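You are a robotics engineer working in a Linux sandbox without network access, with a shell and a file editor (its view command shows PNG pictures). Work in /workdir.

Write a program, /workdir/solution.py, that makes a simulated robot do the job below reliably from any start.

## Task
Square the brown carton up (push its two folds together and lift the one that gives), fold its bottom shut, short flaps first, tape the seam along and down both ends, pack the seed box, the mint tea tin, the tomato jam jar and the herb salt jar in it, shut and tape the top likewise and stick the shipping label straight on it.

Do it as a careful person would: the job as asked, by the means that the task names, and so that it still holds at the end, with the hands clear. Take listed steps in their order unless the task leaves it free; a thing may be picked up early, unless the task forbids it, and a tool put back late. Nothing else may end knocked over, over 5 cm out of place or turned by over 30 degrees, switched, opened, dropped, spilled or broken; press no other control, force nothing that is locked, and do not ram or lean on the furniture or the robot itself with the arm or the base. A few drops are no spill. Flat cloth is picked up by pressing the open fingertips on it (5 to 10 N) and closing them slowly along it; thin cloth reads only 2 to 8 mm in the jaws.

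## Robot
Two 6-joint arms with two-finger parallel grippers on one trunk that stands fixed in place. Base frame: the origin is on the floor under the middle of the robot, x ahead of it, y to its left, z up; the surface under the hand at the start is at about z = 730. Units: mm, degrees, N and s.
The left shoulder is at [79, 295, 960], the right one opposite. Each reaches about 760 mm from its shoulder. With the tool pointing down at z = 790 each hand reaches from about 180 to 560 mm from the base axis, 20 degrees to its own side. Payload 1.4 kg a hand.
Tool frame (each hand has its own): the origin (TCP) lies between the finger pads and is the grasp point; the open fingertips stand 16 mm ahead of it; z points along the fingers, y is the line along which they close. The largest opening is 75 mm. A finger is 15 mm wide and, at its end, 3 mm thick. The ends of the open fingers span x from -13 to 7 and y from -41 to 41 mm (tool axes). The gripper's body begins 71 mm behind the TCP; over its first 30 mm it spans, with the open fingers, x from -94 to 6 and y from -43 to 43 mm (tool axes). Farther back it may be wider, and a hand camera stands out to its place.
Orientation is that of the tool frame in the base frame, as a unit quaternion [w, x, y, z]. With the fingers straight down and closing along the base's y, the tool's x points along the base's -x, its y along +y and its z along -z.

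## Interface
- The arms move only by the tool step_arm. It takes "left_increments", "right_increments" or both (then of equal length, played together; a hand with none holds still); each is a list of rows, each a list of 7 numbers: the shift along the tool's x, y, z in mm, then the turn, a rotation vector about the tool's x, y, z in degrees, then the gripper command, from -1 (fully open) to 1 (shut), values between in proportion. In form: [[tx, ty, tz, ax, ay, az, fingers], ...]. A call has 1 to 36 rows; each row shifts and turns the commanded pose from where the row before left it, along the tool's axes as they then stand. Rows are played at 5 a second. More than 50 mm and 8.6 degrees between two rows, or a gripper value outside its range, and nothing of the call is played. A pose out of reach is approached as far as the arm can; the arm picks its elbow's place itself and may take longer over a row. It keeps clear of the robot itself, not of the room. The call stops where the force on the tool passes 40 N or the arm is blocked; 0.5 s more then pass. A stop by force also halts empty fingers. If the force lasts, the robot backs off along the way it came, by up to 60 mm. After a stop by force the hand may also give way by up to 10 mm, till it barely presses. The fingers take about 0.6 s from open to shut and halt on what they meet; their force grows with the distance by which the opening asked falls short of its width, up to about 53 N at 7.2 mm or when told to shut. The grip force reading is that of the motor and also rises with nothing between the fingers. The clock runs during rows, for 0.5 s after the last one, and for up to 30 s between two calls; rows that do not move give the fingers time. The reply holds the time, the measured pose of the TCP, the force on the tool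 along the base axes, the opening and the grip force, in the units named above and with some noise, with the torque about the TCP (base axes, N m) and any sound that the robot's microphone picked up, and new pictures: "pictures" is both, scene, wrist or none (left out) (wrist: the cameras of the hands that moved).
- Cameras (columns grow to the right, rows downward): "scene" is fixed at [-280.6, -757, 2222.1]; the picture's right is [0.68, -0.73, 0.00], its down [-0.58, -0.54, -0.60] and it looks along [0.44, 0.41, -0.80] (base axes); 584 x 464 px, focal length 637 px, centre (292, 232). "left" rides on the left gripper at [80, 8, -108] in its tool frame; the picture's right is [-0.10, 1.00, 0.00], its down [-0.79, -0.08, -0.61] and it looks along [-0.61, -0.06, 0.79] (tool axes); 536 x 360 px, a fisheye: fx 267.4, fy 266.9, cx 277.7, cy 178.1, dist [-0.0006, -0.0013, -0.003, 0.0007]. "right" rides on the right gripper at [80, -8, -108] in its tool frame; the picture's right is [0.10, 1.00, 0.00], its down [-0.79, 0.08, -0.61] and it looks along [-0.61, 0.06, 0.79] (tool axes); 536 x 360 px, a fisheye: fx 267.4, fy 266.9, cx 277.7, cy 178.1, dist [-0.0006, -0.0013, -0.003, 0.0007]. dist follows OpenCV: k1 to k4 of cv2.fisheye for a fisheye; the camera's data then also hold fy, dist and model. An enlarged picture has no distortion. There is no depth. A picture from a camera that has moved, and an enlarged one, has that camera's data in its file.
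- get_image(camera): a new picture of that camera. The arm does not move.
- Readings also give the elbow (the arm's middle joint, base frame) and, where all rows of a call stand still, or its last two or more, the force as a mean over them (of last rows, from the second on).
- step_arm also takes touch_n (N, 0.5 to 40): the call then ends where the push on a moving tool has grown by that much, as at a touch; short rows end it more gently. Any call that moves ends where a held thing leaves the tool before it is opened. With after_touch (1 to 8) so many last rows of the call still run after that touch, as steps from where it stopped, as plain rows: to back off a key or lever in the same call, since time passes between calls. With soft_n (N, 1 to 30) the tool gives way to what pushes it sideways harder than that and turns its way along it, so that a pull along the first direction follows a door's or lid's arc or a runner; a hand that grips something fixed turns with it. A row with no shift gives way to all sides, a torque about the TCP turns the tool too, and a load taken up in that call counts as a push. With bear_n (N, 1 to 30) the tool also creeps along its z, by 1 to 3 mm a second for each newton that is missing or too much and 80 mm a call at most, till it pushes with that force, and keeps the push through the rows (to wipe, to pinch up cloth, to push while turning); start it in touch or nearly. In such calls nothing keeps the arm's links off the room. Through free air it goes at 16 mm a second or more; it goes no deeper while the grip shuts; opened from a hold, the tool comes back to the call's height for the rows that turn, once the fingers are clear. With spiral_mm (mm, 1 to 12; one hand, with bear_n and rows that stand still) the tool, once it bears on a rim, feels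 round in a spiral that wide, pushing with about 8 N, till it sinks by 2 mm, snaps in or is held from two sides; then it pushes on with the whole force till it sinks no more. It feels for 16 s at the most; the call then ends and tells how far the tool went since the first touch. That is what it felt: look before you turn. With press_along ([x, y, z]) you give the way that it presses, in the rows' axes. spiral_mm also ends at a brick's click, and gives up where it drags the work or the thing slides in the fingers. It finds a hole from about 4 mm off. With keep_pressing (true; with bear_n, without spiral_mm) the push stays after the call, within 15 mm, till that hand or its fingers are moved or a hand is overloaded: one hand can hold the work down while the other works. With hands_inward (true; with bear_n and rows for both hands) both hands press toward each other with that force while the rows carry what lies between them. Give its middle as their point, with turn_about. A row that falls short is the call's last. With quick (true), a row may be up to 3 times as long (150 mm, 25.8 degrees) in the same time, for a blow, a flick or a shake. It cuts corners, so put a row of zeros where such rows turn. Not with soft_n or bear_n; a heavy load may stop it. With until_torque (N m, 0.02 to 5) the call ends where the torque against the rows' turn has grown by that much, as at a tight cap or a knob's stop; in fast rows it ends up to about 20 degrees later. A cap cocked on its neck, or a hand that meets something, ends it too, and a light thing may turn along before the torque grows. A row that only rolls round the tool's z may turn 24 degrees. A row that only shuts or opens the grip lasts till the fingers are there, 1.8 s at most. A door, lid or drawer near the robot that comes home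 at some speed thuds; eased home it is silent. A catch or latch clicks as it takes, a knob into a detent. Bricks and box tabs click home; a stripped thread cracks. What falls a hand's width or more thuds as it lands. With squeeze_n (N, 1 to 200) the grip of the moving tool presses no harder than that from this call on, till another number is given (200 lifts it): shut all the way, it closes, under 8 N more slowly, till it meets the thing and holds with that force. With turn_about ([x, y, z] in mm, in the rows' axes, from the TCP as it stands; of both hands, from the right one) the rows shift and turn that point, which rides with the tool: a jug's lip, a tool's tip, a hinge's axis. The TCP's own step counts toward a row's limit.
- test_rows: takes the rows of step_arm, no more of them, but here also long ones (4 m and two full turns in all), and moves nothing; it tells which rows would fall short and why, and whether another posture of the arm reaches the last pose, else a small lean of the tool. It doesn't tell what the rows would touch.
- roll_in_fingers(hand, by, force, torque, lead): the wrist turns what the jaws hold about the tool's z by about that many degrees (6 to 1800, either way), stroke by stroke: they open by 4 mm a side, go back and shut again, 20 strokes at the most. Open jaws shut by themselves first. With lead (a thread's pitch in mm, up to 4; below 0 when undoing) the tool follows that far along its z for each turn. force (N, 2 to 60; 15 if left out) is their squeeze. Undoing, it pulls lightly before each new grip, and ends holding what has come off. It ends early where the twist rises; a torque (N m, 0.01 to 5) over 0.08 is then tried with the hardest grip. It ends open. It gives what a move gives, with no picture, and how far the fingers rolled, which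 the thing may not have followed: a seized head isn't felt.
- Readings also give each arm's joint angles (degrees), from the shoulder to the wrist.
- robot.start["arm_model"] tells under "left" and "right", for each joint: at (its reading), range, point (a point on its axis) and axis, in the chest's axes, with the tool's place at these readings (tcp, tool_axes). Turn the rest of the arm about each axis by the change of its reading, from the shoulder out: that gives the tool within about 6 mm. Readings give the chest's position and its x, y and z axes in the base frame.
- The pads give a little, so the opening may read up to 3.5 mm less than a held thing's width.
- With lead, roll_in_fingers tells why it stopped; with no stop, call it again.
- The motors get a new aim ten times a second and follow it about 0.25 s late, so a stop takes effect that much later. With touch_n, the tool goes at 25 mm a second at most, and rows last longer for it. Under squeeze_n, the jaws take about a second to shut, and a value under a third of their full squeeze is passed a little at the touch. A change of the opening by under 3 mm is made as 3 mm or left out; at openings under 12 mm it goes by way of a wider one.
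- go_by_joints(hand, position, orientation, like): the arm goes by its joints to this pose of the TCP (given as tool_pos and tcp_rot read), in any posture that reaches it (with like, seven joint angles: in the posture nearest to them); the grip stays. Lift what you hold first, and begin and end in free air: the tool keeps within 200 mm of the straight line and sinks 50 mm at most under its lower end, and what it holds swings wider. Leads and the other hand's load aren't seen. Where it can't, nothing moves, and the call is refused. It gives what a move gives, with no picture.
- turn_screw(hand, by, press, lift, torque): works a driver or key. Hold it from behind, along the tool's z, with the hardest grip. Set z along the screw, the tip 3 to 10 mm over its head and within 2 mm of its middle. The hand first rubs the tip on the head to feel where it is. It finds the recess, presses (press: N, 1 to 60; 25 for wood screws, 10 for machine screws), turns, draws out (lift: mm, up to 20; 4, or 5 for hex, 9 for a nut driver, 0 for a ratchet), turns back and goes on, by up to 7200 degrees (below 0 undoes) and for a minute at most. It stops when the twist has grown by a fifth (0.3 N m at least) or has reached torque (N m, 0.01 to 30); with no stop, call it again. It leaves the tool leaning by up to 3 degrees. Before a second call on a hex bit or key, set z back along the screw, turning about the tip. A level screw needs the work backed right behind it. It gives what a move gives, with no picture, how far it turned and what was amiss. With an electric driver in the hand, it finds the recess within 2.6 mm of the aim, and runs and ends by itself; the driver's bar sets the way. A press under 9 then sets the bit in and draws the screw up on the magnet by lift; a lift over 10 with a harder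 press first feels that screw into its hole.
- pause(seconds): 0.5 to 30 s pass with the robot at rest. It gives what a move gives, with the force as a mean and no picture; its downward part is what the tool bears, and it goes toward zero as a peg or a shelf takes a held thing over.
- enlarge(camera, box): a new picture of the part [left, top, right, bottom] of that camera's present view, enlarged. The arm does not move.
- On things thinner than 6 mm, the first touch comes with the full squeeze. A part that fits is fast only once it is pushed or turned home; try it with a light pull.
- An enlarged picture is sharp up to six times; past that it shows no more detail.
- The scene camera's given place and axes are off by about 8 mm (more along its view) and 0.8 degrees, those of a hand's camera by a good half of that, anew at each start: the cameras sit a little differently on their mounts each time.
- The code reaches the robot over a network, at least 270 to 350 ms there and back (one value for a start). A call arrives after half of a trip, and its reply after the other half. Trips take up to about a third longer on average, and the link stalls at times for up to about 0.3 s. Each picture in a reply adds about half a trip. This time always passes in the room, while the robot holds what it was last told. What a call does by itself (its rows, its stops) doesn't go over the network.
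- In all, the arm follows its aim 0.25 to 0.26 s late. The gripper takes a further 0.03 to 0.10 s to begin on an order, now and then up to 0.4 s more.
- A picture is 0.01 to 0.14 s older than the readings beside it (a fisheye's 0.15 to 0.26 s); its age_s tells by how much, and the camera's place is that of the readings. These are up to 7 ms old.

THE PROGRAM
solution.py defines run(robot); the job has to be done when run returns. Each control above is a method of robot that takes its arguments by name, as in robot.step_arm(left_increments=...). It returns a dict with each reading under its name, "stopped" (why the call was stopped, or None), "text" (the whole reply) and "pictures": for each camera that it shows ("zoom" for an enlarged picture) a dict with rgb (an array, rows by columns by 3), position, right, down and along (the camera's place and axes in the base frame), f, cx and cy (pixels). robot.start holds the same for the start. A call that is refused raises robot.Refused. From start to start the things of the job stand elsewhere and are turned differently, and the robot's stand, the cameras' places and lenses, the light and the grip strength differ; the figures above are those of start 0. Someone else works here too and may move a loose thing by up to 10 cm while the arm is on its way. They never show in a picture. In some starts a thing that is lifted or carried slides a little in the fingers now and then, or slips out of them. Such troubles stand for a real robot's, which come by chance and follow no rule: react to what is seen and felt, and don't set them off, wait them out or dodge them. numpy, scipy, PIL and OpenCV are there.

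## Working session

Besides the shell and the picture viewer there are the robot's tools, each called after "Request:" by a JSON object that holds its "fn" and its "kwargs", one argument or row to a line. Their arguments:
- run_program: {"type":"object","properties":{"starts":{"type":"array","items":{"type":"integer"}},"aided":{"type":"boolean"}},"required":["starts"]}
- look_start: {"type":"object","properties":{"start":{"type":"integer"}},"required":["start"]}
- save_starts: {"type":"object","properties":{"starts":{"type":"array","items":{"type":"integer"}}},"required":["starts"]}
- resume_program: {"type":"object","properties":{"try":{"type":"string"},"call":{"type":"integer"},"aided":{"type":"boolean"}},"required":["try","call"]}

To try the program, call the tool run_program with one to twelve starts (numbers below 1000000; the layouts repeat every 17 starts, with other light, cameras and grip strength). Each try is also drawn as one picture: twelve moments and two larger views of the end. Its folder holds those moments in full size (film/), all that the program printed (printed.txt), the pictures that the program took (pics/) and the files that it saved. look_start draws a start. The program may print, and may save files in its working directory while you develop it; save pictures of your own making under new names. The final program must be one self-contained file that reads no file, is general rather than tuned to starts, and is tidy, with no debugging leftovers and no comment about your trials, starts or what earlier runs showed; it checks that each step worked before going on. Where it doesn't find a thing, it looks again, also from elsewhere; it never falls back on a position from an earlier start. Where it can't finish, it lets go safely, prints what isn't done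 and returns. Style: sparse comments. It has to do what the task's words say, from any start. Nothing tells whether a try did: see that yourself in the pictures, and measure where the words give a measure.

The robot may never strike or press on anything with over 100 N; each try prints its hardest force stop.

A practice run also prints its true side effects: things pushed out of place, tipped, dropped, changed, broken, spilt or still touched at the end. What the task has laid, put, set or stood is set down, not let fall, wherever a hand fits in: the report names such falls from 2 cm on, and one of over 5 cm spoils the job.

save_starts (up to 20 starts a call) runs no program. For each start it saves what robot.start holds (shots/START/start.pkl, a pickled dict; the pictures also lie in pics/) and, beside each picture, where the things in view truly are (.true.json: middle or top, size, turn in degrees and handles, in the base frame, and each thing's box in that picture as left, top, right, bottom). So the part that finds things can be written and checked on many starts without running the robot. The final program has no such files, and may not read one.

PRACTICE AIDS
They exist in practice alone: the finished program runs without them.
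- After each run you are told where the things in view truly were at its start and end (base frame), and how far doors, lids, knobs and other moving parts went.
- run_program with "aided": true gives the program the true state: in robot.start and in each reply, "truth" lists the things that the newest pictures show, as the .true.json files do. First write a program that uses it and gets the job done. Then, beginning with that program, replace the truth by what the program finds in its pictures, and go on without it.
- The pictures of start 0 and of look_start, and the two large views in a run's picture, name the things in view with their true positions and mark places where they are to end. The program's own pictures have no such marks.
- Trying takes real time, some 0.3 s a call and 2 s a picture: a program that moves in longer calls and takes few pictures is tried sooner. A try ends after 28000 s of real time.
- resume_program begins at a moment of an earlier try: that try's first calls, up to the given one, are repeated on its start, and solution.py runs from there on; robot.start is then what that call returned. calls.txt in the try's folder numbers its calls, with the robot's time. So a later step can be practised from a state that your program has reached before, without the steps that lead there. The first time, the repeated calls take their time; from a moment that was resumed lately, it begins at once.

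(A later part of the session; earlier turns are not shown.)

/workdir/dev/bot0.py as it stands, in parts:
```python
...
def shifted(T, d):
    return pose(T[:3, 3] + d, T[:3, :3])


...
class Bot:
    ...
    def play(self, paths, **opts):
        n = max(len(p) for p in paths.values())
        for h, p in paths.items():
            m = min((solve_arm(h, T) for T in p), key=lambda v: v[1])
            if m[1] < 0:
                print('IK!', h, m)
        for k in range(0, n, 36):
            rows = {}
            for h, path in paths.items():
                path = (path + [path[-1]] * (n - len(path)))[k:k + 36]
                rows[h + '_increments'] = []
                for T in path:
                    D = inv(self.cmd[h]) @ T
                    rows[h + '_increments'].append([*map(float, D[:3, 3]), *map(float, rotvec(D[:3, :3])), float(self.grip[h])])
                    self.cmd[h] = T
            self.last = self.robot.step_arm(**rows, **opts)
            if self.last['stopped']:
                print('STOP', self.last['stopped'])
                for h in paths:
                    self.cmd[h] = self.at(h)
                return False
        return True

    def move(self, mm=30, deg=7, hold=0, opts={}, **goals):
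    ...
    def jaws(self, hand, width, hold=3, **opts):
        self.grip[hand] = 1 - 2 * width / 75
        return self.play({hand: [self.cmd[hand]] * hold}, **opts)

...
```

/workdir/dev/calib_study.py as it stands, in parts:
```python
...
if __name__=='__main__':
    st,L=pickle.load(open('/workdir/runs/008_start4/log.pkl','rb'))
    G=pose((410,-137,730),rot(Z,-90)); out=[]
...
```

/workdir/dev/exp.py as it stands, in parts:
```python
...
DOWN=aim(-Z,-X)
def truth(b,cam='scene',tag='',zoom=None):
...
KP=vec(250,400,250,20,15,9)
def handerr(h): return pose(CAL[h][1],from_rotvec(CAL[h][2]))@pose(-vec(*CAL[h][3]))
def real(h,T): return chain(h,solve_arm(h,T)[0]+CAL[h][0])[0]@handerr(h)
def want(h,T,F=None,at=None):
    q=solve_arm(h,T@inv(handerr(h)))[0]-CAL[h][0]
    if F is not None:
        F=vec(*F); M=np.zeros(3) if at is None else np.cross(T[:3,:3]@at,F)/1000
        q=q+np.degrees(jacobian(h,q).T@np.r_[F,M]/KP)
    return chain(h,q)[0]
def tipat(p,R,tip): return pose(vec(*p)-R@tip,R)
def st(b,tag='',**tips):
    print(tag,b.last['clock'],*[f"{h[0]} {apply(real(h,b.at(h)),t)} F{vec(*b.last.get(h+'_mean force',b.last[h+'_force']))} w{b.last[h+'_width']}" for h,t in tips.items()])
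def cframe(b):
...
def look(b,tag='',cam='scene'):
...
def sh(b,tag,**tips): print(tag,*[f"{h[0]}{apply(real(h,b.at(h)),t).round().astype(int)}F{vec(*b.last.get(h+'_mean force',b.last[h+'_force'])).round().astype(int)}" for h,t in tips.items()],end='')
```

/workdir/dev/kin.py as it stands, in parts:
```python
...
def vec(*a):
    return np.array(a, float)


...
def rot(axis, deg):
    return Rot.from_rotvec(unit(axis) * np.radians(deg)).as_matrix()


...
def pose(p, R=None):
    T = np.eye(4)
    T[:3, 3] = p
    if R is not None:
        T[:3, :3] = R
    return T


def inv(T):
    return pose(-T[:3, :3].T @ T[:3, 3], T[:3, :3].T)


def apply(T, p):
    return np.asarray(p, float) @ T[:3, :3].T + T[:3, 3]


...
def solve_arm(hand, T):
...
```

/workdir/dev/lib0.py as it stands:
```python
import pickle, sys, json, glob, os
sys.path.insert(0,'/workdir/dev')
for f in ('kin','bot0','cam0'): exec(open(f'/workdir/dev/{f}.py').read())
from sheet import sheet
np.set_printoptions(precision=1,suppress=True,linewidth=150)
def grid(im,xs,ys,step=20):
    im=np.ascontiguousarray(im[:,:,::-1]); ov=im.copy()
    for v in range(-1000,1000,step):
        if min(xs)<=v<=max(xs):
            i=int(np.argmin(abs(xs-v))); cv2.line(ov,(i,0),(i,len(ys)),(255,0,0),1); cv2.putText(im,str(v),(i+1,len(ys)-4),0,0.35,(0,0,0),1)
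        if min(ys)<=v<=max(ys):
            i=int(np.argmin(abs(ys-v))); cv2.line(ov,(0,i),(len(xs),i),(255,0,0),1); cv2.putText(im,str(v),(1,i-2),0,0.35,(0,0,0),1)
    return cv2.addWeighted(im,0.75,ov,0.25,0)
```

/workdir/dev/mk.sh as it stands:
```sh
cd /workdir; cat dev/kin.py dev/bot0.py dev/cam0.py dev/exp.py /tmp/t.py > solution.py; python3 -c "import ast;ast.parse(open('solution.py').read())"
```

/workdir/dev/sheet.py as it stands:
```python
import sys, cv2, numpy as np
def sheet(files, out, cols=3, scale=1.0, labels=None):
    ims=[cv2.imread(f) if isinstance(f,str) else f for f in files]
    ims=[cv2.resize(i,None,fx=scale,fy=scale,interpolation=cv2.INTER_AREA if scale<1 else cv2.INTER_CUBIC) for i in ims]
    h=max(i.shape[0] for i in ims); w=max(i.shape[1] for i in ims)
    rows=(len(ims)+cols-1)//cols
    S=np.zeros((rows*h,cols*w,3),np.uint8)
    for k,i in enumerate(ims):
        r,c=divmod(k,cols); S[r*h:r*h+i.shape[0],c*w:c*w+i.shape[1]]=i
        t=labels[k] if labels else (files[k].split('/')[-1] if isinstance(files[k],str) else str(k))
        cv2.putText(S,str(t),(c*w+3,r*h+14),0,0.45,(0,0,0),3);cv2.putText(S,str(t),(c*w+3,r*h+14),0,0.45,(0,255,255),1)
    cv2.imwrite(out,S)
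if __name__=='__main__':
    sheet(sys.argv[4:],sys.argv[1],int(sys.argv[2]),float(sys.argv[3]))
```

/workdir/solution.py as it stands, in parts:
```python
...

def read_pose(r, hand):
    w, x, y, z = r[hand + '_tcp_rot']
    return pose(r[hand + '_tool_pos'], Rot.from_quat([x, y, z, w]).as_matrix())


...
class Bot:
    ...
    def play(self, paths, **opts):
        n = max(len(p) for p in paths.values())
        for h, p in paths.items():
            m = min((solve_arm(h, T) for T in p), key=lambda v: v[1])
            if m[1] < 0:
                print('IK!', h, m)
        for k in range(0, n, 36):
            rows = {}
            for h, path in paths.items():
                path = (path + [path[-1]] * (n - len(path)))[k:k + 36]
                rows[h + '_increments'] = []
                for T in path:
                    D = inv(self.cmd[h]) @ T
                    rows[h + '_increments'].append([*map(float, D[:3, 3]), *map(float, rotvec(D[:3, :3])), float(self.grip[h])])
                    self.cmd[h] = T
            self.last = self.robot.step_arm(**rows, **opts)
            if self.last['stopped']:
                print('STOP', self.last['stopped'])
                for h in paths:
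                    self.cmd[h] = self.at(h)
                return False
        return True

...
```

Request:
{"fn": "resume_program", "kwargs": {
  "try": "runs/019_start4",
  "call": 51,
  "aided": true
}}

```text
start 4: the program ran to its end; ended at 119 s after 18 calls; force stops 0; side effects: none; picture: runs/022_start4/film.png
truly, at the start (base frame, mm): brown carton middle [410.0, -137.0, 732.0], turned -90.0 degrees; seed box middle [415.0, 60.0, 745.0], turned -82.0 degrees; brown carton inside top [365.0, -137.0, 813.0], turned -90.0 degrees; mint tea tin middle [280.0, 249.0, 762.0], turned 134.0 degrees; tomato jam jar middle [281.0, 71.0, 761.0], turned -89.0 degrees; herb salt jar middle [371.0, 170.0, 759.0], turned 123.0 degrees; shipping label middle [545.0, 128.0, 805.0], turned -90.0 degrees; brown carton left bottom flap middle [323.0, -102.0, 738.0], turned to 0.0 degrees (shut 90.0, open 0.0); brown carton front bottom flap middle [319.0, -137.0, 732.0], turned to 0.0 degrees (shut 90.0, open 0.0); brown carton left wall middle [410.0, -102.0, 738.0], turned to 2.0 degrees (shut 90.0, open 0.0); brown carton back bottom flap middle [319.0, -297.0, 741.0], turned to 0.0 degrees (shut 90.0, open 0.0); brown carton left top flap middle [497.0, -102.0, 738.0], turned to 0.0 degrees (shut 90.0, open 0.0); brown carton back wall middle [410.0, -297.0, 741.0], turned to 178.0 degrees (shut 90.0, open 0.0); brown carton front top flap middle [501.0, -137.0, 732.0], turned to 0.0 degrees (shut 90.0, open 0.0); brown carton right bottom flap middle [323.0, -332.0, 735.0], turned to -0.0 degrees (shut 90.0, open 0.0); brown carton right wall middle [410.0, -332.0, 735.0], turned to 2.0 degrees (shut 90.0, open 0.0)
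truly, at the end (base frame, mm): brown carton middle [449.0, -183.0, 732.0], turned -94.0 degrees; seed box middle [415.0, 60.0, 745.0], turned -82.0 degrees; mint tea tin middle [280.0, 249.0, 762.0], turned 134.0 degrees; tomato jam jar middle [281.0, 71.0, 761.0], turned -89.0 degrees; herb salt jar middle [371.0, 170.0, 759.0], turned 123.0 degrees; shipping label middle [545.0, 128.0, 805.0], turned -90.0 degrees; brown carton left bottom flap middle [367.0, -102.0, 803.0], turned to 1.6 degrees (shut 90.0, open 0.0); brown carton back wall middle [443.0, -263.0, 874.0], turned to 120.2 degrees (shut 90.0, open 0.0); brown carton right wall middle [437.0, -340.0, 802.0], turned to 59.8 degrees (shut 90.0, open 0.0); brown carton back bottom flap middle [352.0, -257.0, 874.0], turned to 0.3 degrees (shut 90.0, open 0.0); brown carton right bottom flap middle [350.0, -333.0, 802.0], turned to 0.1 degrees (shut 90.0, open 0.0); brown carton left wall middle [454.0, -107.0, 804.0], turned to 59.8 degrees (shut 90.0, open 0.0); brown carton back top flap middle [534.0, -270.0, 874.0], turned to 0.0 degrees (shut 90.0, open 0.0); brown carton front bottom flap middle [357.0, -177.0, 732.0], turned to 0.0 degrees (shut 90.0, open 0.0); brown carton right top flap middle [524.0, -346.0, 802.0], turned to 0.2 degrees (shut 90.0, open 0.0); brown carton left top flap middle [541.0, -113.0, 804.0], turned to 0.0 degrees (shut 90.0, open 0.0)
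truly, parts that move: brown carton left bottom flap turns from 90 (shut) to 0 (open) degrees: 0 at the start, 0 to 1.6 on the way, 1.6 at the end; brown carton front bottom flap turns from 90 (shut) to 0 (open) degrees: 0 at the start, 0 to 0 on the way, 0 at the end; brown carton left wall turns from 90 (shut) to 0 (open) degrees: 2 at the start, 2 to 89.9 on the way, 59.8 at the end; brown carton back bottom flap turns from 90 (shut) to 0 (open) degrees: 0 at the start, 0 to 0.3 on the way, 0.3 at the end; brown carton left top flap turns from 90 (shut) to 0 (open) degrees: 0 at the start, 0 to 0 on the way, 0 at the end; brown carton back wall turns from 90 (shut) to 0 (open) degrees: 178 at the start, 90.1 to 178 on the way, 120.2 at the end; brown carton front top flap turns from 90 (shut) to 0 (open) degrees: 0 at the start, 0 to 0 on the way, 0 at the end; brown carton right bottom flap turns from 90 (shut) to 0 (open) degrees: -0 at the start, -0 to 0.1 on the way, 0.1 at the end
resumed 78.8 78.8
start  lw=90 [408 -49 814] ax[-1.0, 0.0, 0.0]
40 l[303 -17 835]F[0 0 2]  lw=90 [408 -49 814] ax[-1.0, 0.0, 0.0]
rel  lw=90 [408 -49 814] ax[-1.0, 0.0, 0.0]
90 l[360 -89 840]F[-1  2  2]  lw=63 [410 -87 806] ax[-1.0, -0.01, 0.0] lb=2
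rel  lw=63 [410 -87 806] ax[-1.0, -0.01, 0.0] lb=2
135 l[400 -70 840]F[-1  2  2]  lw=60 [ 454 -107  804] ax[-1.0, 0.07, 0.0] lb=2
rel  lw=60 [ 454 -107  804] ax[-1.0, 0.07, 0.0] lb=2
later  lw=60 [ 454 -107  804] ax[-1.0, 0.07, 0.0] lb=2
```

View /workdir/runs/022_start4/film.png

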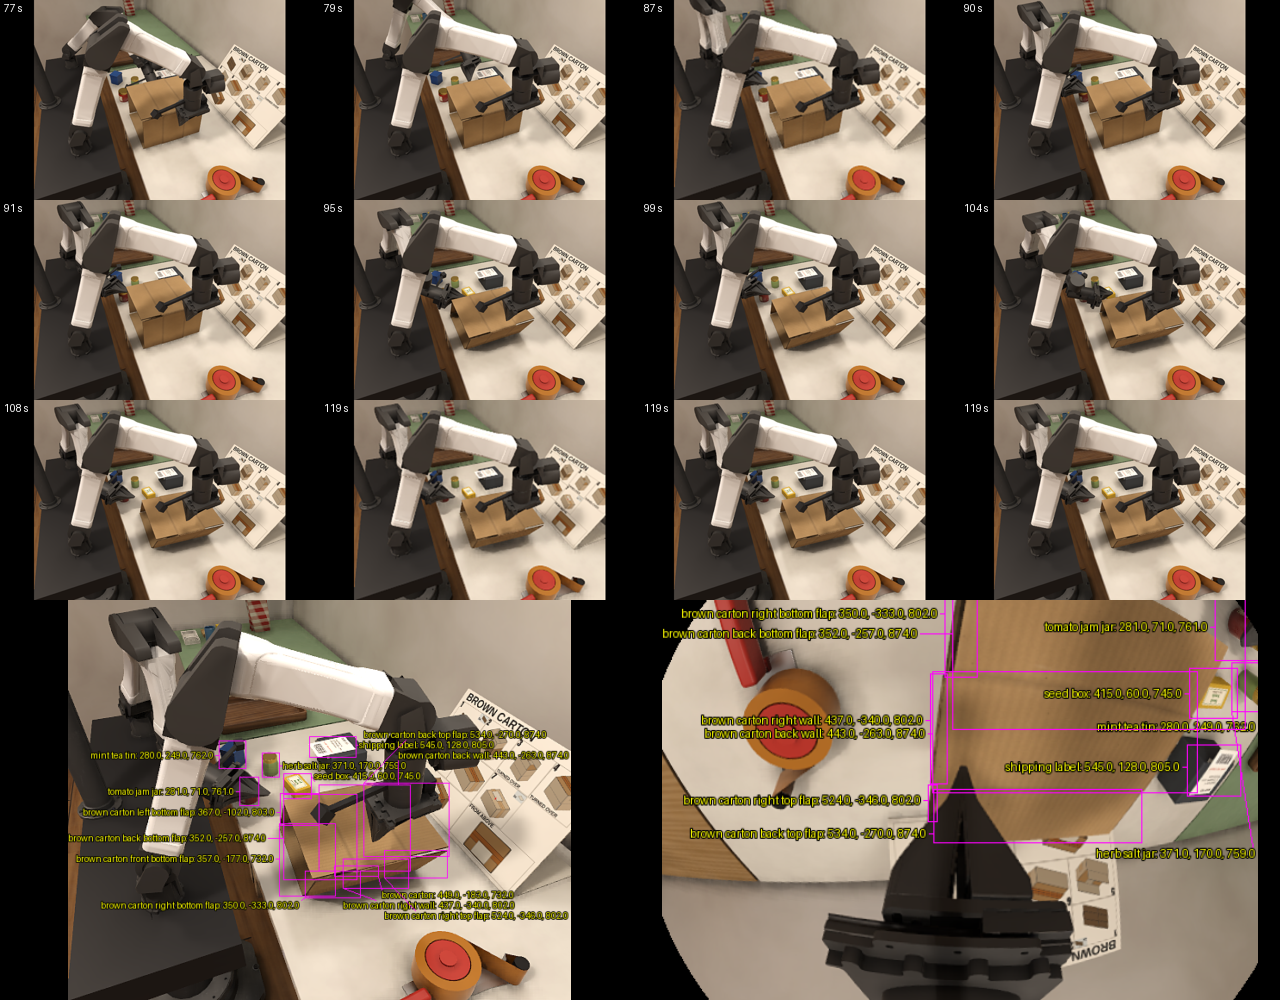

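```bash
cd /workdir; python3 - <<'EOF'
exec(open('dev/lib0.py').read())
s,L=pickle.load(open('runs/022_start4/log.pkl','rb'))
for n,c,r in L:
    if n=='step_arm': print(c['left'][:3,3],r['left_tool_pos'],r['left_joint angles'],solve_arm('left',c['left'])[0]); 
print(L[3][2]['text'])
EOF
```

```text
[368.2 108.3 891.9] [372.8, 106.6, 891.0] [15.7, 15.4, 0.0, 115.9, 26.8, 58.7, 24.0] [ 15.4  15.1 116.1  27.9  57.8  22.7]
[295.6  14.1 875.3] [293.6, 15.1, 868.5] [60.8, 18.7, 0.0, 165.0, -70.7, 97.3, -88.0] [ 60.9  18.3 164.9 -71.4  98.1 -89.2]
[295.6 -25.9 815.3] [293.8, -7.4, 834.4] [63.5, 34.0, 0.0, 159.6, -80.3, 99.9, -88.6] [ 65.3  42.5 154.4 -84.6 102.2 -87.5]
[305.4 -81.7 816.2] [294.9, -10.4, 838.0] [63.7, 34.2, 0.0, 159.2, -81.1, 100.3, -88.5] [ 70.9  43.2 138.7 -68.  113.9 -82.5]
[293.4 -36.1 815.4] [295.0, -10.4, 838.0] [63.7, 34.2, 0.0, 159.2, -81.1, 100.4, -88.5] [ 66.7  42.3 152.5 -82.4 103.5 -87. ]
[ 350.4 -107.8  817.3] [352.0, -85.2, 844.8] [68.5, 40.4, 0.0, 127.3, -52.0, 124.8, -77.2] [ 70.   47.8 119.9 -50.2 126.7 -75.7]
[293.7 -51.2 815.5] [295.7, -23.7, 835.2] [63.5, 34.6, 0.0, 156.8, -78.9, 98.0, -88.8] [ 66.4  42.4 150.2 -80.5 100.4 -88.2]
[390.7 -91.4 818.1] [392.7, -69.3, 845.3] [65.6, 44.5, 0.0, 113.7, -35.8, 137.9, -67.2] [ 67.2  51.8 105.8 -32.5 139.9 -65. ]
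[305.4 -81.7 816.2] [307.5, -54.0, 836.0] [68.9, 35.9, 0.0, 145.5, -67.1, 112.3, -83.0] [ 70.9  43.2 138.7 -68.  113.9 -82.5]
clock: 88.5
left_tool_pos: [293.8, -7.4, 834.4]
left_tcp_rot: [0.519, 0.796, 0.247, 0.189]
left_force: [0.4, 0.9, 2.1]
left_ft_torque: [0.03, 0.04, -0.04]
left_width: 0.0
left_grasp_force: 45.0
left_joint angles: [63.5, 34.0, 0.0, 159.6, -80.3, 99.9, -88.6]
left_elbow: [134.8, 150.1, 1179.0]
left hand out of reach, approached as far as the arm can: row 2 (row 2: the arm would meet the robot's body; short by 6.0 mm and 0.0 degrees)
right_tool_pos: [414.1, -374.5, 944.7]
right_tcp_rot: [0.093, -0.023, 0.992, 0.082]
right_force: [-0.7, 0.2, -1.8]
right_ft_torque: [-0.01, -0.05, -0.01]
right_width: 0.0
right_grasp_force: 44.9
right_joint angles: [-15.4, 22.0, 0.0, 85.6, 64.7, 77.9, -17.3]
right_elbow: [175.0, -332.0, 1205.1]
left joints allow a turn about the tool's z of: [0.0, -120.0]
chest position: [-0.1, -0.0, 959.9]
chest axes: [[1.0, 0.0, 0.0], [0.0, 1.0, 0.0], [0.0, 0.0, 1.0]]
```

```bash
cd /workdir
cat > /tmp/t.py <<'EOF'
FROM='019_start4'
def main(b):
    tip=vec(4,0,16)
    H=vec(357.5,-165,895)
    def R(ang,r,p,off=3):
        d=rot(Y,-ang)@-X; n=rot(Y,-ang)@Z
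        return want('right',tipat(H+d*r+n*off,rot(Y,-p)@DOWN,tip))
    def LK(t):
        r=look(b,t)
    b.move(right=shifted(b.cmd['right'],vec(0,0,40)))
    b.move(right=R(-30,62,10),hold=2)
    b.move(right=[R(0,62,10),R(20,62,10)],mm=8,hold=3);sh(b,20,right=tip);LK('')
    b.move(right=[R(40,62,15)],mm=8,hold=3);sh(b,40,right=tip);LK('')
    b.move(right=[R(20,62,10),R(-5,62,10)],mm=10,hold=2);LK('rel')
    b.move(right=[R(20,62,10),R(40,62,15),R(55,62,25),R(70,62,35)],mm=8,hold=3);sh(b,70,right=tip);LK('')
    b.move(right=[R(40,62,15),R(0,62,10)],mm=10,hold=2);LK('rel')
    b.move(right=[R(20,62,10),R(40,62,15),R(55,62,25),R(70,62,35),R(90,55,50)],mm=8,hold=3);sh(b,90,right=tip);LK('')
    b.move(right=[R(70,62,35),R(40,62,15),R(10,62,10)],mm=10,hold=2);LK('rel')
    b.robot.pause(seconds=10);look(b,'later')
EOF
sed -i "s/        if self.last\['stopped'\]:/        if self.last['stopped']:/" dev/bot0.py
python3 - <<'EOF'
import re
s=open('/workdir/dev/bot0.py').read()
if 'out of reach' not in s:
    s=s.replace("            if self.last['stopped']:","            for l in self.last['text'].split('\\n'):\n                if 'out of reach' in l: print('REACH',l[:4],l[-75:])\n            if self.last['stopped']:")
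open('/workdir/dev/bot0.py','w').write(s)
EOF
sh dev/mk.sh
```

```text
(no output)
```

Request:
{"fn": "resume_program", "kwargs": {
  "try": "runs/019_start4",
  "call": 51,
  "aided": true
}}

```text
start 4: the program ran to its end; ended at 119 s after 18 calls; force stops 0; side effects: none; picture: runs/023_start4/film.png
truly, at the start (base frame, mm): brown carton middle [410.0, -137.0, 732.0], turned -90.0 degrees; seed box middle [415.0, 60.0, 745.0], turned -82.0 degrees; brown carton inside top [365.0, -137.0, 813.0], turned -90.0 degrees; mint tea tin middle [280.0, 249.0, 762.0], turned 134.0 degrees; tomato jam jar middle [281.0, 71.0, 761.0], turned -89.0 degrees; herb salt jar middle [371.0, 170.0, 759.0], turned 123.0 degrees; shipping label middle [545.0, 128.0, 805.0], turned -90.0 degrees; brown carton left bottom flap middle [323.0, -102.0, 738.0], turned to 0.0 degrees (shut 90.0, open 0.0); brown carton front bottom flap middle [319.0, -137.0, 732.0], turned to 0.0 degrees (shut 90.0, open 0.0); brown carton left wall middle [410.0, -102.0, 738.0], turned to 2.0 degrees (shut 90.0, open 0.0); brown carton back bottom flap middle [319.0, -297.0, 741.0], turned to 0.0 degrees (shut 90.0, open 0.0); brown carton left top flap middle [497.0, -102.0, 738.0], turned to 0.0 degrees (shut 90.0, open 0.0); brown carton back wall middle [410.0, -297.0, 741.0], turned to 178.0 degrees (shut 90.0, open 0.0); brown carton front top flap middle [501.0, -137.0, 732.0], turned to 0.0 degrees (shut 90.0, open 0.0); brown carton right bottom flap middle [323.0, -332.0, 735.0], turned to -0.0 degrees (shut 90.0, open 0.0); brown carton right wall middle [410.0, -332.0, 735.0], turned to 2.0 degrees (shut 90.0, open 0.0)
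truly, at the end (base frame, mm): brown carton middle [487.0, -165.0, 732.0], turned -98.0 degrees; seed box middle [415.0, 60.0, 745.0], turned -82.0 degrees; mint tea tin middle [280.0, 249.0, 762.0], turned 134.0 degrees; tomato jam jar middle [281.0, 71.0, 761.0], turned -89.0 degrees; herb salt jar middle [371.0, 170.0, 759.0], turned 123.0 degrees; shipping label middle [545.0, 128.0, 805.0], turned -90.0 degrees; brown carton left bottom flap middle [415.0, -41.0, 814.0], turned to 0.0 degrees (shut 90.0, open 0.0); brown carton back bottom flap middle [398.0, -159.0, 882.0], turned to 19.6 degrees (shut 90.0, open 0.0); brown carton left wall middle [502.0, -52.0, 814.0], turned to 87.8 degrees (shut 90.0, open 0.0); brown carton right bottom flap middle [385.0, -272.0, 813.0], turned to 0.1 degrees (shut 90.0, open 0.0); brown carton back wall middle [486.0, -171.0, 895.0], turned to 92.2 degrees (shut 90.0, open 0.0); brown carton front bottom flap middle [396.0, -153.0, 733.0], turned to 1.2 degrees (shut 90.0, open 0.0); brown carton left top flap middle [589.0, -64.0, 814.0], turned to 0.0 degrees (shut 90.0, open 0.0); label feeder middle [571.0, 128.0, 767.0], turned -90.0 degrees; brown carton right wall middle [471.0, -284.0, 814.0], turned to 87.8 degrees (shut 90.0, open 0.0); brown carton back top flap middle [577.0, -183.0, 895.0], turned to 0.0 degrees (shut 90.0, open 0.0)
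truly, parts that move: brown carton left bottom flap turns from 90 (shut) to 0 (open) degrees: 0 at the start, 0 to 0 on the way, 0 at the end; brown carton front bottom flap turns from 90 (shut) to 0 (open) degrees: 0 at the start, 0 to 1.9 on the way, 1.2 at the end; brown carton left wall turns from 90 (shut) to 0 (open) degrees: 2 at the start, 2 to 90.1 on the way, 87.8 at the end; brown carton back bottom flap turns from 90 (shut) to 0 (open) degrees: 0 at the start, 0 to 44.5 on the way, 19.6 at the end; brown carton left top flap turns from 90 (shut) to 0 (open) degrees: 0 at the start, 0 to 0 on the way, 0 at the end; brown carton back wall turns from 90 (shut) to 0 (open) degrees: 178 at the start, 89.9 to 178 on the way, 92.2 at the end; brown carton front top flap turns from 90 (shut) to 0 (open) degrees: 0 at the start, 0 to 0 on the way, 0 at the end; brown carton right bottom flap turns from 90 (shut) to 0 (open) degrees: -0 at the start, -0 to 0.1 on the way, 0.1 at the end
resumed 78.8 78.8
20 r[ 290 -168  879]F[-2 -1  8]  lw=89 [405 -49 815] ax[-1.0, 0.0, -0.03] bb=16 fb=2
40 r[ 300 -166  859]F[-1  0  7]  lw=90 [405 -48 815] ax[-1.0, 0.0, -0.03] bb=39 fb=2
rel  lw=90 [413 -48 814] ax[-1.0, 0.0, 0.0] bb=18
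70 r[ 331 -165  837]F[0 1 3]  lw=89 [455 -53 814] ax[-1.0, 0.07, 0.0] bb=44
rel  lw=89 [476 -54 814] ax[-0.99, 0.1, 0.0] bb=22
90 r[ 351 -165  836]F[0 1 0]  lw=88 [496 -53 814] ax[-0.99, 0.12, 0.01] bb=20
rel  lw=88 [502 -52 814] ax[-0.99, 0.13, 0.0] bb=20
later  lw=88 [502 -52 814] ax[-0.99, 0.13, 0.0] bb=20
```

```bash
cd /workdir
python3 - <<'EOF'
exec(open('dev/lib0.py').read())
import glob
for d in ('023','022','019','008'):
  s,L=pickle.load(open(f'runs/{d}_start4/log.pkl','rb'))
  for n,c,r in [('s',0,s)]+L:
    for t in r.get('truth',[]):
        if 'gun' in t['name'] or 'tape' in t['name']: print(d,t); break
    else: continue
    break
EOF
grep -h -i "gun" runs/00[2-7]*/printed.txt | head -5; ls runs/004_start4/pics dev/v
```

```text
  c:[411.0, -145.0, 732.0],y-89.0,t0 lw=2 lb=0 lt=0 fb=0 ft=0 red_tape_gun:[444.0, -550.0, 759.0],y5.0,t0 rw=2 bw=178
  c:[411.0, -145.0, 732.0],y-89.0,t0 lw=2 lb=0 lt=0 fb=0 ft=0 red_tape_gun:[444.0, -550.0, 759.0],y5.0,t0 rw=2 bw=178
dev/v:
a.png
b.png

runs/004_start4/pics:
000_left.json
000_left.png
000_right.json
000_right.png
000_scene.json
000_scene.png
005_right.json
005_right.png
006_zoom.json
006_zoom.png
011_right.json
011_right.png
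012_zoom.json
012_zoom.png
016_right.json
016_right.png
017_zoom.json
017_zoom.png
021_right.json
021_right.png
022_zoom.json
022_zoom.png
026_right.json
026_right.png
027_zoom.json
027_zoom.png
031_right.json
031_right.png
032_zoom.json
032_zoom.png
036_right.json
036_right.png
037_zoom.json
037_zoom.png
038_zoom.json
038_zoom.png
```

```bash
cd /workdir; python3 dev/sheet.py dev/v/a.png 3 0.7 runs/004_start4/pics/0{06,12,17,22,27,32}_zoom.png; grep -l "red tape gun" -r runs/*/pics/*.json | head -3;  grep -h -i "gun" runs/0*/printed.txt | head -5
```

```text
  c:[411.0, -145.0, 732.0],y-89.0,t0 lw=2 lb=0 lt=0 fb=0 ft=0 red_tape_gun:[444.0, -550.0, 759.0],y5.0,t0 rw=2 bw=178
  c:[411.0, -145.0, 732.0],y-89.0,t0 lw=2 lb=0 lt=0 fb=0 ft=0 red_tape_gun:[444.0, -550.0, 759.0],y5.0,t0 rw=2 bw=178
  c:[410.0, -146.0, 732.0],y-90.0,t0 lw=2 rw=2 lb=0 lt=0 bw=178 rb=-0 red_tape_gun:[444.0, -550.0, 759.0],y5.0,t0 fb=0 ft=0
  c:[406.0, -146.0, 748.0],y-89.0,t4 lw=2 lb=0 lt=0 bw=178 rb=-0 red_tape_gun:[444.0, -550.0, 759.0],y5.0,t0 fb=0 ft=0 bt=0
  c:[405.0, -147.0, 750.0],y-89.0,t4 lw=2 rw=2 lb=0 lt=0 bw=178 rb=-0 red_tape_gun:[444.0, -550.0, 759.0],y5.0,t0 fb=0 ft=0
```

View /workdir/dev/v/a.png

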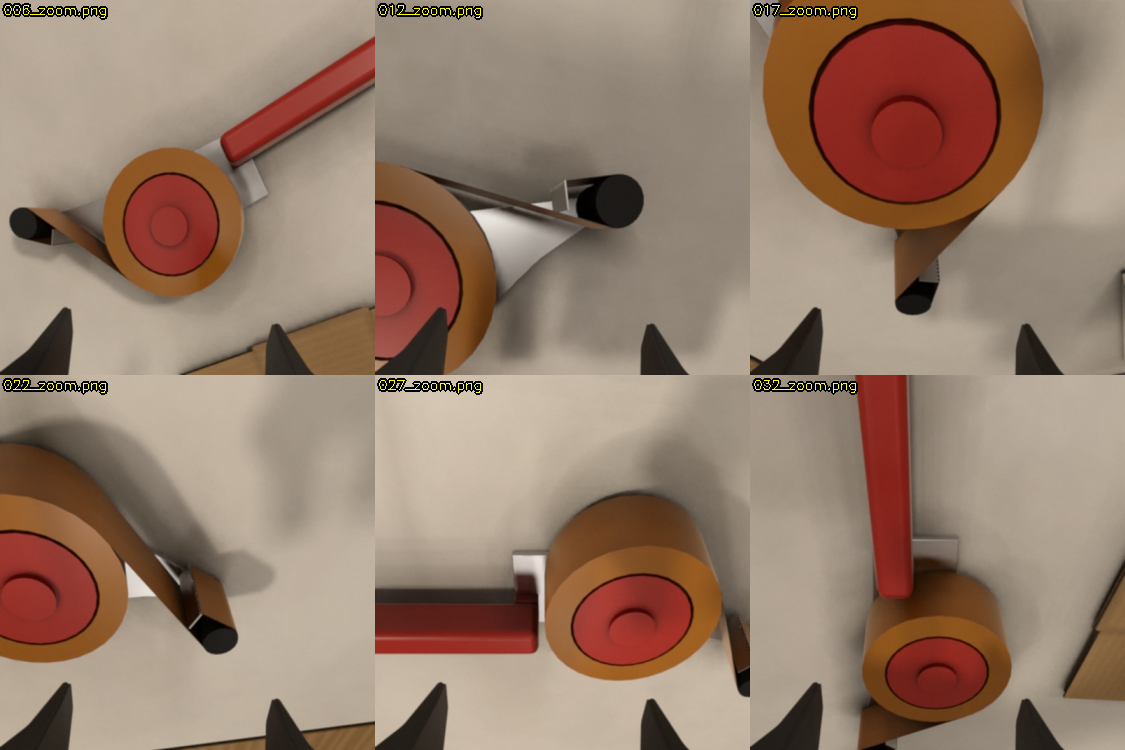

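```bash
cd /workdir; cat > /tmp/t.py <<'EOF'
FROM='019_start4'
def tr(b,tag,cam='scene',box=None):
    r=b.robot.get_image(camera=cam) if box is None else b.robot.enlarge(camera=cam,box=box)
    for t in r['truth']:
        if 'tape' in t['name'] or t['name']=='brown carton': print('  ',{k:v for k,v in t.items() if k not in('box','foot_top_z')},end='')
    print()
    return r
def extra(b):
    for l in b.last['text'].split('\n'):
        if not l.startswith(('left','right','chest','clock')): print('   TXT',l[:200])
def main(b):
    G0=pose((444,-550,759),rot(Z,5))
    grasp=pose((-72,-17,-2),DOWN); ROL=vec(141.5,-49,0); rol=apply(inv(grasp),ROL)
    tl=vec(4,-3,16)
    Lp=lambda z,F=None: want('left',tipat((408,-58,z),rot(X,-40)@rot(Y,-10)@DOWN,tl),F,tl)
    T=want('right',G0@grasp)
    b.grip['right']=-1
    b.move(right=shifted(T,vec(0,0,170)),left=Lp(930))
    b.move(right=shifted(T,vec(0,0,40)),left=Lp(905),hold=2)
    b.move(right=T,left=Lp(896),hold=3,mm=10);sh(b,'pre',right=vec(0,0,0),left=tl);print()
    b.jaws('right',0,hold=6);print(b.last['right_width'],b.last['right_grasp_force'])
    b.move(right=shifted(T,vec(0,0,30)),left=Lp(896,(0,0,-10)),hold=5,mm=8);sh(b,'lift',right=rol,left=tl);print(b.last['right_ft_torque']);tr(b,'')
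    def g(x,y,az,F=None): return want('right',pose((x,y,785),rot(Z,az))@pose(-ROL)@grasp,F,rol)
    b.move(right=[g(520,-470,40),g(400,-360,100),g(370,-315,110)],mm=20,deg=5,hold=3);sh(b,'near',right=rol);tr(b,'')
    b.move(right=g(370,-296,110),mm=4,hold=3);sh(b,'t0',right=rol);extra(b);print()
    b.move(right=g(370,-296,110,(0,4,0)),mm=4,hold=3);sh(b,'t4',right=rol);extra(b);tr(b,'','right')
    for x in (390,415,440):
        b.move(right=g(x,-296,110,(0,4,0)),mm=4,hold=3);sh(b,x,right=rol);extra(b);print()
    tr(b,'');tr(b,'','right')
    for x,y in ((450,-310),(470,-325)):
        b.move(right=g(x,y,110),mm=4,hold=3);sh(b,x,right=rol);extra(b);print()
    tr(b,'');tr(b,'','right')
EOF
sh dev/mk.sh
```

```text
(no output)
```

Request:
{"fn": "resume_program", "kwargs": {
  "try": "runs/019_start4",
  "call": 51,
  "aided": true
}}

```text
start 4: the program ran to its end; ended at 117 s after 20 calls; force stops 0; side effects: parcel back is still touched; parcel gun is still touched; picture: runs/024_start4/film.png
truly, at the start (base frame, mm): brown carton middle [410.0, -137.0, 732.0], turned -90.0 degrees; seed box middle [415.0, 60.0, 745.0], turned -82.0 degrees; brown carton inside top [365.0, -137.0, 813.0], turned -90.0 degrees; mint tea tin middle [280.0, 249.0, 762.0], turned 134.0 degrees; tomato jam jar middle [281.0, 71.0, 761.0], turned -89.0 degrees; herb salt jar middle [371.0, 170.0, 759.0], turned 123.0 degrees; shipping label middle [545.0, 128.0, 805.0], turned -90.0 degrees; brown carton left bottom flap middle [323.0, -102.0, 738.0], turned to 0.0 degrees (shut 90.0, open 0.0); brown carton front bottom flap middle [319.0, -137.0, 732.0], turned to 0.0 degrees (shut 90.0, open 0.0); brown carton left wall middle [410.0, -102.0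, 738.0], turned to 2.0 degrees (shut 90.0, open 0.0); brown carton back bottom flap middle [319.0, -297.0, 741.0], turned to 0.0 degrees (shut 90.0, open 0.0); brown carton left top flap middle [497.0, -102.0, 738.0], turned to 0.0 degrees (shut 90.0, open 0.0); brown carton back wall middle [410.0, -297.0, 741.0], turned to 178.0 degrees (shut 90.0, open 0.0); brown carton front top flap middle [501.0, -137.0, 732.0], turned to 0.0 degrees (shut 90.0, open 0.0); brown carton right bottom flap middle [323.0, -332.0, 735.0], turned to -0.0 degrees (shut 90.0, open 0.0); brown carton right wall middle [410.0, -332.0, 735.0], turned to 2.0 degrees (shut 90.0, open 0.0)
truly, at the end (base frame, mm): brown carton middle [408.0, -165.0, 732.0], turned -90.0 degrees; seed box middle [415.0, 60.0, 745.0], turned -82.0 degrees; mint tea tin middle [280.0, 249.0, 762.0], turned 134.0 degrees; tomato jam jar middle [281.0, 71.0, 761.0], turned -89.0 degrees; herb salt jar middle [371.0, 170.0, 759.0], turned 123.0 degrees; shipping label middle [545.0, 128.0, 805.0], turned -90.0 degrees; red tape gun middle [468.0, -563.0, 780.0], turned 80.0 degrees; brown carton left wall middle [408.0, -51.0, 814.0], turned to 88.5 degrees (shut 90.0, open 0.0); brown carton back wall middle [408.0, -169.0, 895.0], turned to 91.5 degrees (shut 90.0, open 0.0); brown carton left bottom flap middle [320.0, -51.0, 814.0], turned to 0.0 degrees (shut 90.0, open 0.0); brown carton left top flap middle [495.0, -50.0, 814.0], turned to 0.0 degrees (shut 90.0, open 0.0); brown carton back bottom flap middle [317.0, -170.0, 895.0], turned to 0.0 degrees (shut 90.0, open 0.0); brown carton back top flap middle [500.0, -169.0, 895.0], turned to 0.0 degrees (shut 90.0, open 0.0); brown carton front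 bottom flap middle [317.0, -166.0, 732.0], turned to 0.0 degrees (shut 90.0, open 0.0); brown carton right wall middle [409.0, -284.0, 814.0], turned to 88.5 degrees (shut 90.0, open 0.0); brown carton right bottom flap middle [321.0, -284.0, 813.0], turned to 0.1 degrees (shut 90.0, open 0.0)
truly, parts that move: brown carton left bottom flap turns from 90 (shut) to 0 (open) degrees: 0 at the start, 0 to 0 on the way, 0 at the end; brown carton front bottom flap turns from 90 (shut) to 0 (open) degrees: 0 at the start, 0 to 0 on the way, 0 at the end; brown carton left wall turns from 90 (shut) to 0 (open) degrees: 2 at the start, 2 to 89.9 on the way, 88.5 at the end; brown carton back bottom flap turns from 90 (shut) to 0 (open) degrees: 0 at the start, 0 to 0 on the way, 0 at the end; brown carton left top flap turns from 90 (shut) to 0 (open) degrees: 0 at the start, 0 to 0 on the way, 0 at the end; brown carton back wall turns from 90 (shut) to 0 (open) degrees: 178 at the start, 90.1 to 178 on the way, 91.5 at the end; brown carton front top flap turns from 90 (shut) to 0 (open) degrees: 0 at the start, 0 to 0 on the way, 0 at the end; brown carton right bottom flap turns from 90 (shut) to 0 (open) degrees: -0 at the start, -0 to 0.1 on the way, 0.1 at the end
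[408.0, -165.0, 732.0], 'size': [230.0, 101.0, 4.0], 'yaw': -90.0, 'tilt': 0}   {'name': 'red tape gun', 'centre': [380.0, -506.0, 777.0], 'size': [307.0, 125.0, 58.0], 'yaw': 80.0, 'tilt': 2, 'handles': [[380.0, -601.0, 779.0]]}
IK! right (array([ -27.6,   35.3,  105.1,   38. ,   90.4, -141.2]), np.float64(-23.1828663633774))
t0 r[ 462 -355  779]F[ 2 -1 -5]
IK! right (array([ -25.4,   34.1,  107.3,   37.5,   89.7, -138.9]), np.float64(-20.899790367419854))
t4 r[ 464 -348  783]F[ 3 -2 -5]   {'name': 'brown carton', 'centre': [408.0, -165.0, 732.0], 'size': [230.0, 101.0, 4.0], 'yaw': -90.0, 'tilt': 0}   {'name': 'red tape gun', 'centre': [391.0, -483.0, 776.0], 'size': [307.0, 125.0, 58.0], 'yaw': 80.0, 'tilt': 1, 'handles': [[392.0, -579.0, 776.0]]}
IK! right (array([ -25. ,   34.7,  106.4,   38.6,   88.2, -138.3]), np.float64(-20.258317115623072))
390 r[ 483 -359  785]F[-3  1 -3]
IK! right (array([ -23.7,   37.9,  100.6,   41.1,   88.2, -137. ]), np.float64(-18.997467627279434))
415 r[ 505 -371  785]F[-4  2 -3]
IK! right (array([ -22.3,   42.1,   92.9,   44.6,   88.2, -135.6]), np.float64(-17.593835474562013))
440 r[ 527 -384  785]F[-4  2 -4]
   {'name': 'brown carton', 'centre': [408.0, -165.0, 732.0], 'size': [230.0, 101.0, 4.0], 'yaw': -90.0, 'tilt': 0}   {'name': 'red tape gun', 'centre': [456.0, -519.0, 780.0], 'size': [307.0, 125.0, 58.0], 'yaw': 80.0, 'tilt': 2, 'handles': [[457.0, -615.0, 781.0]]}
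   {'name': 'brown carton', 'centre': [408.0, -165.0, 732.0], 'size': [230.0, 101.0, 4.0], 'yaw': -90.0, 'tilt': 0}   {'name': 'red tape gun', 'centre': [456.0, -519.0, 780.0], 'size': [307.0, 125.0, 58.0], 'yaw': 80.0, 'tilt': 2, 'handles': [[457.0, -615.0, 781.0]]}
IK! right (array([ -22.7,   49.1,   79.8,   49.6,   90.5, -136.3]), np.float64(-18.3298451478245))
450 r[ 528 -408  781]F[-1  1 -3]
IK! right (array([ -23.4,   54.8,   68.9,   54.7,   90.5, -137.1]), np.float64(-19.05540661994968))
470 r[ 538 -431  781]F[-5  3 -4]
   {'name': 'brown carton', 'centre': [408.0, -165.0, 732.0], 'size': [230.0, 101.0, 4.0], 'yaw': -90.0, 'tilt': 0}   {'name': 'red tape gun', 'centre': [468.0, -563.0, 780.0], 'size': [307.0, 125.0, 58.0], 'yaw': 80.0, 'tilt': 2, 'handles': [[469.0, -658.0, 783.0]]}
   {'name': 'brown carton', 'centre': [408.0, -165.0, 732.0], 'size': [230.0, 101.0, 4.0], 'yaw': -90.0, 'tilt': 0}   {'name': 'red tape gun', 'centre': [468.0, -563.0, 780.0], 'size': [307.0, 125.0, 58.0], 'yaw': 80.0, 'tilt': 2, 'handles': [[469.0, -658.0, 783.0]]}
```

```bash
cd /workdir; cat > dev/dry.py <<'EOF'
# dry run of solution.py experiment: python3 dev/dry.py [run call]
import sys,pickle,os,numpy as np
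ns={}; exec(open('/workdir/solution.py').read(),ns)
class Fake:
    Refused=Exception
    def __init__(s,start,truth,cmd): s.start=start; s.truth=truth; s.T=cmd; s.n=0
    def rep(s):
        r=dict(s.start); r['truth']=s.truth; r['stopped']=None; r['text']=''
        for h,T in s.T.items():
            x,y,z,w=ns['Rot'].from_matrix(T[:3,:3]).as_quat(); r[h+'_tcp_rot']=[w,x,y,z]; r[h+'_tool_pos']=T[:3,3]; r[h+'_mean force']=[0,0,0]
        return r
    def step_arm(s,**k):
        for h in ('left','right'):
            for row in k.get(h+'_increments',[]): s.T[h]=s.T[h]@ns['pose'](row[:3],ns['from_rotvec'](row[3:6]))
        return s.rep()
    def __getattr__(s,n): return lambda **k: s.rep()
if len(sys.argv)>1:
    d=sys.argv[1]; t=[float(l.split()[1]) for l in open(f'/workdir/runs/{d}/calls.txt') if l.split()[0]==sys.argv[2]][0]
    st,L=pickle.load(open(f'/workdir/runs/{d}/log.pkl','rb'))
    e=min((l for l in L if 'clock' in l[2]),key=lambda l:abs(l[2]['clock']-t)); truth={x['name']:x for r in [st]+[l[2] for l in L] for x in r.get('truth',[])}
    f=Fake(e[2],list(truth.values()),{h:e[1][h].copy() for h in('left','right')})
else:
    st=pickle.load(open('/workdir/runs/008_start4/log.pkl','rb'))[0]; f=Fake(st,st.get('truth',[]),{h:ns['read_pose'](st,h) for h in('left','right')})
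os.chdir('/tmp'); import io,contextlib
o=io.StringIO()
try:
    with contextlib.redirect_stdout(o): ns['run'](f)
finally:
    L=[l[l.index('IK!'):] for l in o.getvalue().split('\n') if 'IK!' in l]; print('\n'.join(L[:8]),'| IK problems:',len(L))
EOF
cat >> dev/exp.py <<'EOF'
def tr(b,tag='',cam='scene',box=None):
    r=b.robot.get_image(camera=cam) if box is None else b.robot.enlarge(camera=cam,box=box)
    for t in r['truth']:
        if 'gun' in t['name'] or t['name']=='brown carton': print(' ',t['name'][:3],vec(*t['centre']).astype(int),int(t['yaw']),t['tilt'],end='')
        elif 'tape' in t['name']: print(t,end='')
    print()
    return r
def extra(b):
    for l in b.last['text'].split('\n'):
        if not l.startswith(('left','right','chest','clock')): print(' TXT',l[:150],end='')
EOF
cat runs/024_start4/printed.txt | head -8 | cut -c1-250; cat runs/024_start4/calls.txt | tail -21 | head -9
python3 - <<'EOF'
s=open('/tmp/t.py').read()
s="FROM='024_start4'\n"+s[s.index('def main'):s.index("    T=want")]+s[s.index('    def g('):]
s=s.replace('g(520,-470,40),g(400,-360,100),g(370,-315,110)','g(520,-470,40),g(400,-360,75),g(370,-315,78)').replace(',110',',78')
open('/tmp/t.py','w').write(s)
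EOF
sh dev/mk.sh; python3 dev/dry.py 024_start4 56
```

```text
resumed 78.8 78.8
pre r[ 375 -573  759]F[0 0 1] l[406 -58 898]F[0 0 2]
21.8 59.0
lift r[ 586 -587  780]F[ 1  0 -6] l[407 -59 895]F[-2  1  9][-0.12, 0.33, -0.05]
   {'name': 'brown carton', 'centre': [408.0, -165.0, 732.0], 'size': [230.0, 101.0, 4.0], 'yaw': -90.0, 'tilt': 0}   {'name': 'red tape gun', 'centre': [439.0, -549.0, 778.0], 'size': [307.0, 125.0, 58.0], 'yaw': 5.0, 'tilt': 1, 'handles': [[347.0, 
IK! right (array([ -28.1,   35.6,  104.6,   38.2,   90.4, -141.7]), np.float64(-23.686271156367553))
REACH righ joint 6 at its end (1 is at the shoulder); short by 4.0 mm and 4.0 degrees)
near r[ 453 -372  780]F[ 0  1 -5]   {'name': 'brown carton', 'centre': [408.0, -165.0, 732.0], 'size': [230.0, 101.0, 4.0], 'yaw': -90.0, 'tilt': 0}   {'name': 'red tape gun', 'centre': [380.0, -506.0, 777.0], 'size': [307.0, 125.0, 58.0], 'yaw': 80.
51 78.8 s step_arm
52 81.1 s step_arm
53 83.3 s step_arm
54 85.5 s step_arm
55 88.0 s step_arm
56 90.6 s step_arm
57 90.9 s get_image
58 95.5 s step_arm
59 95.8 s get_image
 | IK problems: 0
```

Request:
{"fn": "resume_program", "kwargs": {
  "try": "runs/024_start4",
  "call": 56,
  "aided": true
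}}

```text
start 4: the program ran to its end; ended at 117 s after 14 calls; force stops 0; side effects: parcel back is still touched; parcel gun is still touched; picture: runs/025_start4/film.png
truly, at the start (base frame, mm): brown carton middle [410.0, -137.0, 732.0], turned -90.0 degrees; seed box middle [415.0, 60.0, 745.0], turned -82.0 degrees; brown carton inside top [365.0, -137.0, 813.0], turned -90.0 degrees; mint tea tin middle [280.0, 249.0, 762.0], turned 134.0 degrees; tomato jam jar middle [281.0, 71.0, 761.0], turned -89.0 degrees; herb salt jar middle [371.0, 170.0, 759.0], turned 123.0 degrees; shipping label middle [545.0, 128.0, 805.0], turned -90.0 degrees; brown carton left bottom flap middle [323.0, -102.0, 738.0], turned to 0.0 degrees (shut 90.0, open 0.0); brown carton front bottom flap middle [319.0, -137.0, 732.0], turned to 0.0 degrees (shut 90.0, open 0.0); brown carton left wall middle [410.0, -102.0, 738.0], turned to 2.0 degrees (shut 90.0, open 0.0); brown carton back bottom flap middle [319.0, -297.0, 741.0], turned to 0.0 degrees (shut 90.0, open 0.0); brown carton left top flap middle [497.0, -102.0, 738.0], turned to 0.0 degrees (shut 90.0, open 0.0); brown carton back wall middle [410.0, -297.0, 741.0], turned to 178.0 degrees (shut 90.0, open 0.0); brown carton front top flap middle [501.0, -137.0, 732.0], turned to 0.0 degrees (shut 90.0, open 0.0); brown carton right bottom flap middle [323.0, -332.0, 735.0], turned to -0.0 degrees (shut 90.0, open 0.0); brown carton right wall middle [410.0, -332.0, 735.0], turned to 2.0 degrees (shut 90.0, open 0.0)
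truly, at the end (base frame, mm): brown carton middle [408.0, -165.0, 732.0], turned -90.0 degrees; seed box middle [415.0, 60.0, 745.0], turned -82.0 degrees; tomato jam jar middle [281.0, 71.0, 761.0], turned -89.0 degrees; shipping label middle [545.0, 128.0, 805.0], turned -90.0 degrees; red tape gun middle [396.0, -456.0, 780.0], turned 78.0 degrees; brown carton left wall middle [408.0, -50.0, 814.0], turned to 88.5 degrees (shut 90.0, open 0.0); brown carton back wall middle [408.0, -169.0, 895.0], turned to 91.5 degrees (shut 90.0, open 0.0); brown carton left bottom flap middle [320.0, -51.0, 814.0], turned to 0.0 degrees (shut 90.0, open 0.0); brown carton left top flap middle [495.0, -50.0, 814.0], turned to 0.0 degrees (shut 90.0, open 0.0); brown carton back bottom flap middle [317.0, -170.0, 895.0], turned to 0.0 degrees (shut 90.0, open 0.0); brown carton back top flap middle [500.0, -169.0, 895.0], turned to 0.0 degrees (shut 90.0, open 0.0); brown carton front bottom flap middle [317.0, -166.0, 732.0], turned to 0.0 degrees (shut 90.0, open 0.0); brown carton right wall middle [409.0, -284.0, 814.0], turned to 88.5 degrees (shut 90.0, open 0.0); brown carton right bottom flap middle [321.0, -284.0, 813.0], turned to 0.1 degrees (shut 90.0, open 0.0); brown carton right top flap middle [496.0, -284.0, 813.0], turned to 0.2 degrees (shut 90.0, open 0.0); label feeder middle [571.0, 128.0, 767.0], turned -90.0 degrees
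truly, parts that move: brown carton left bottom flap turns from 90 (shut) to 0 (open) degrees: 0 at the start, 0 to 0 on the way, 0 at the end; brown carton front bottom flap turns from 90 (shut) to 0 (open) degrees: 0 at the start, 0 to 0 on the way, 0 at the end; brown carton left wall turns from 90 (shut) to 0 (open) degrees: 2 at the start, 2 to 89.9 on the way, 88.5 at the end; brown carton back bottom flap turns from 90 (shut) to 0 (open) degrees: 0 at the start, 0 to 0 on the way, 0 at the end; brown carton left top flap turns from 90 (shut) to 0 (open) degrees: 0 at the start, 0 to 0 on the way, 0 at the end; brown carton back wall turns from 90 (shut) to 0 (open) degrees: 178 at the start, 90.1 to 178 on the way, 91.5 at the end; brown carton front top flap turns from 90 (shut) to 0 (open) degrees: 0 at the start, 0 to 0 on the way, 0 at the end; brown carton right bottom flap turns from 90 (shut) to 0 (open) degrees: -0 at the start, -0 to 0.1 on the way, 0.1 at the end
resumed 90.6 90.6
near r[ 372 -316  781]F[ 1 -1 -5]  bro [ 408 -165  732] -90 0  red [ 293 -447  777] 78 2
t0 r[ 370 -297  782]F[ 2 -1 -6]
t4 r[ 367 -292  782]F[ 1 -2 -5]  bro [ 408 -165  732] -90 0  red [ 291 -427  777] 79 1
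390 r[ 387 -292  783]F[-3 -1 -3]
415 r[ 411 -292  783]F[-2 -1 -3]
440 r[ 436 -292  783]F[-3 -1 -4]
  bro [ 408 -165  732] -90 0  red [ 363 -428  779] 80 2
  bro [ 408 -165  732] -90 0  red [ 363 -428  779] 80 2
450 r[ 451 -311  782]F[-3  1 -3]
470 r[ 474 -326  783]F[-3  2 -3]
  bro [ 408 -165  732] -90 0  red [ 396 -456  780] 78 2
  bro [ 408 -165  732] -90 0  red [ 396 -456  780] 78 2
```

```bash
cd /workdir; ls runs/025_start4/pics/*.png; python3 dev/sheet.py dev/v/a.png 3 0.9 $(ls runs/025_start4/pics/*.png | tail -6)
```

```text
runs/025_start4/pics/080_scene.png
runs/025_start4/pics/083_right.png
runs/025_start4/pics/089_scene.png
runs/025_start4/pics/090_right.png
runs/025_start4/pics/094_scene.png
runs/025_start4/pics/095_right.png
```

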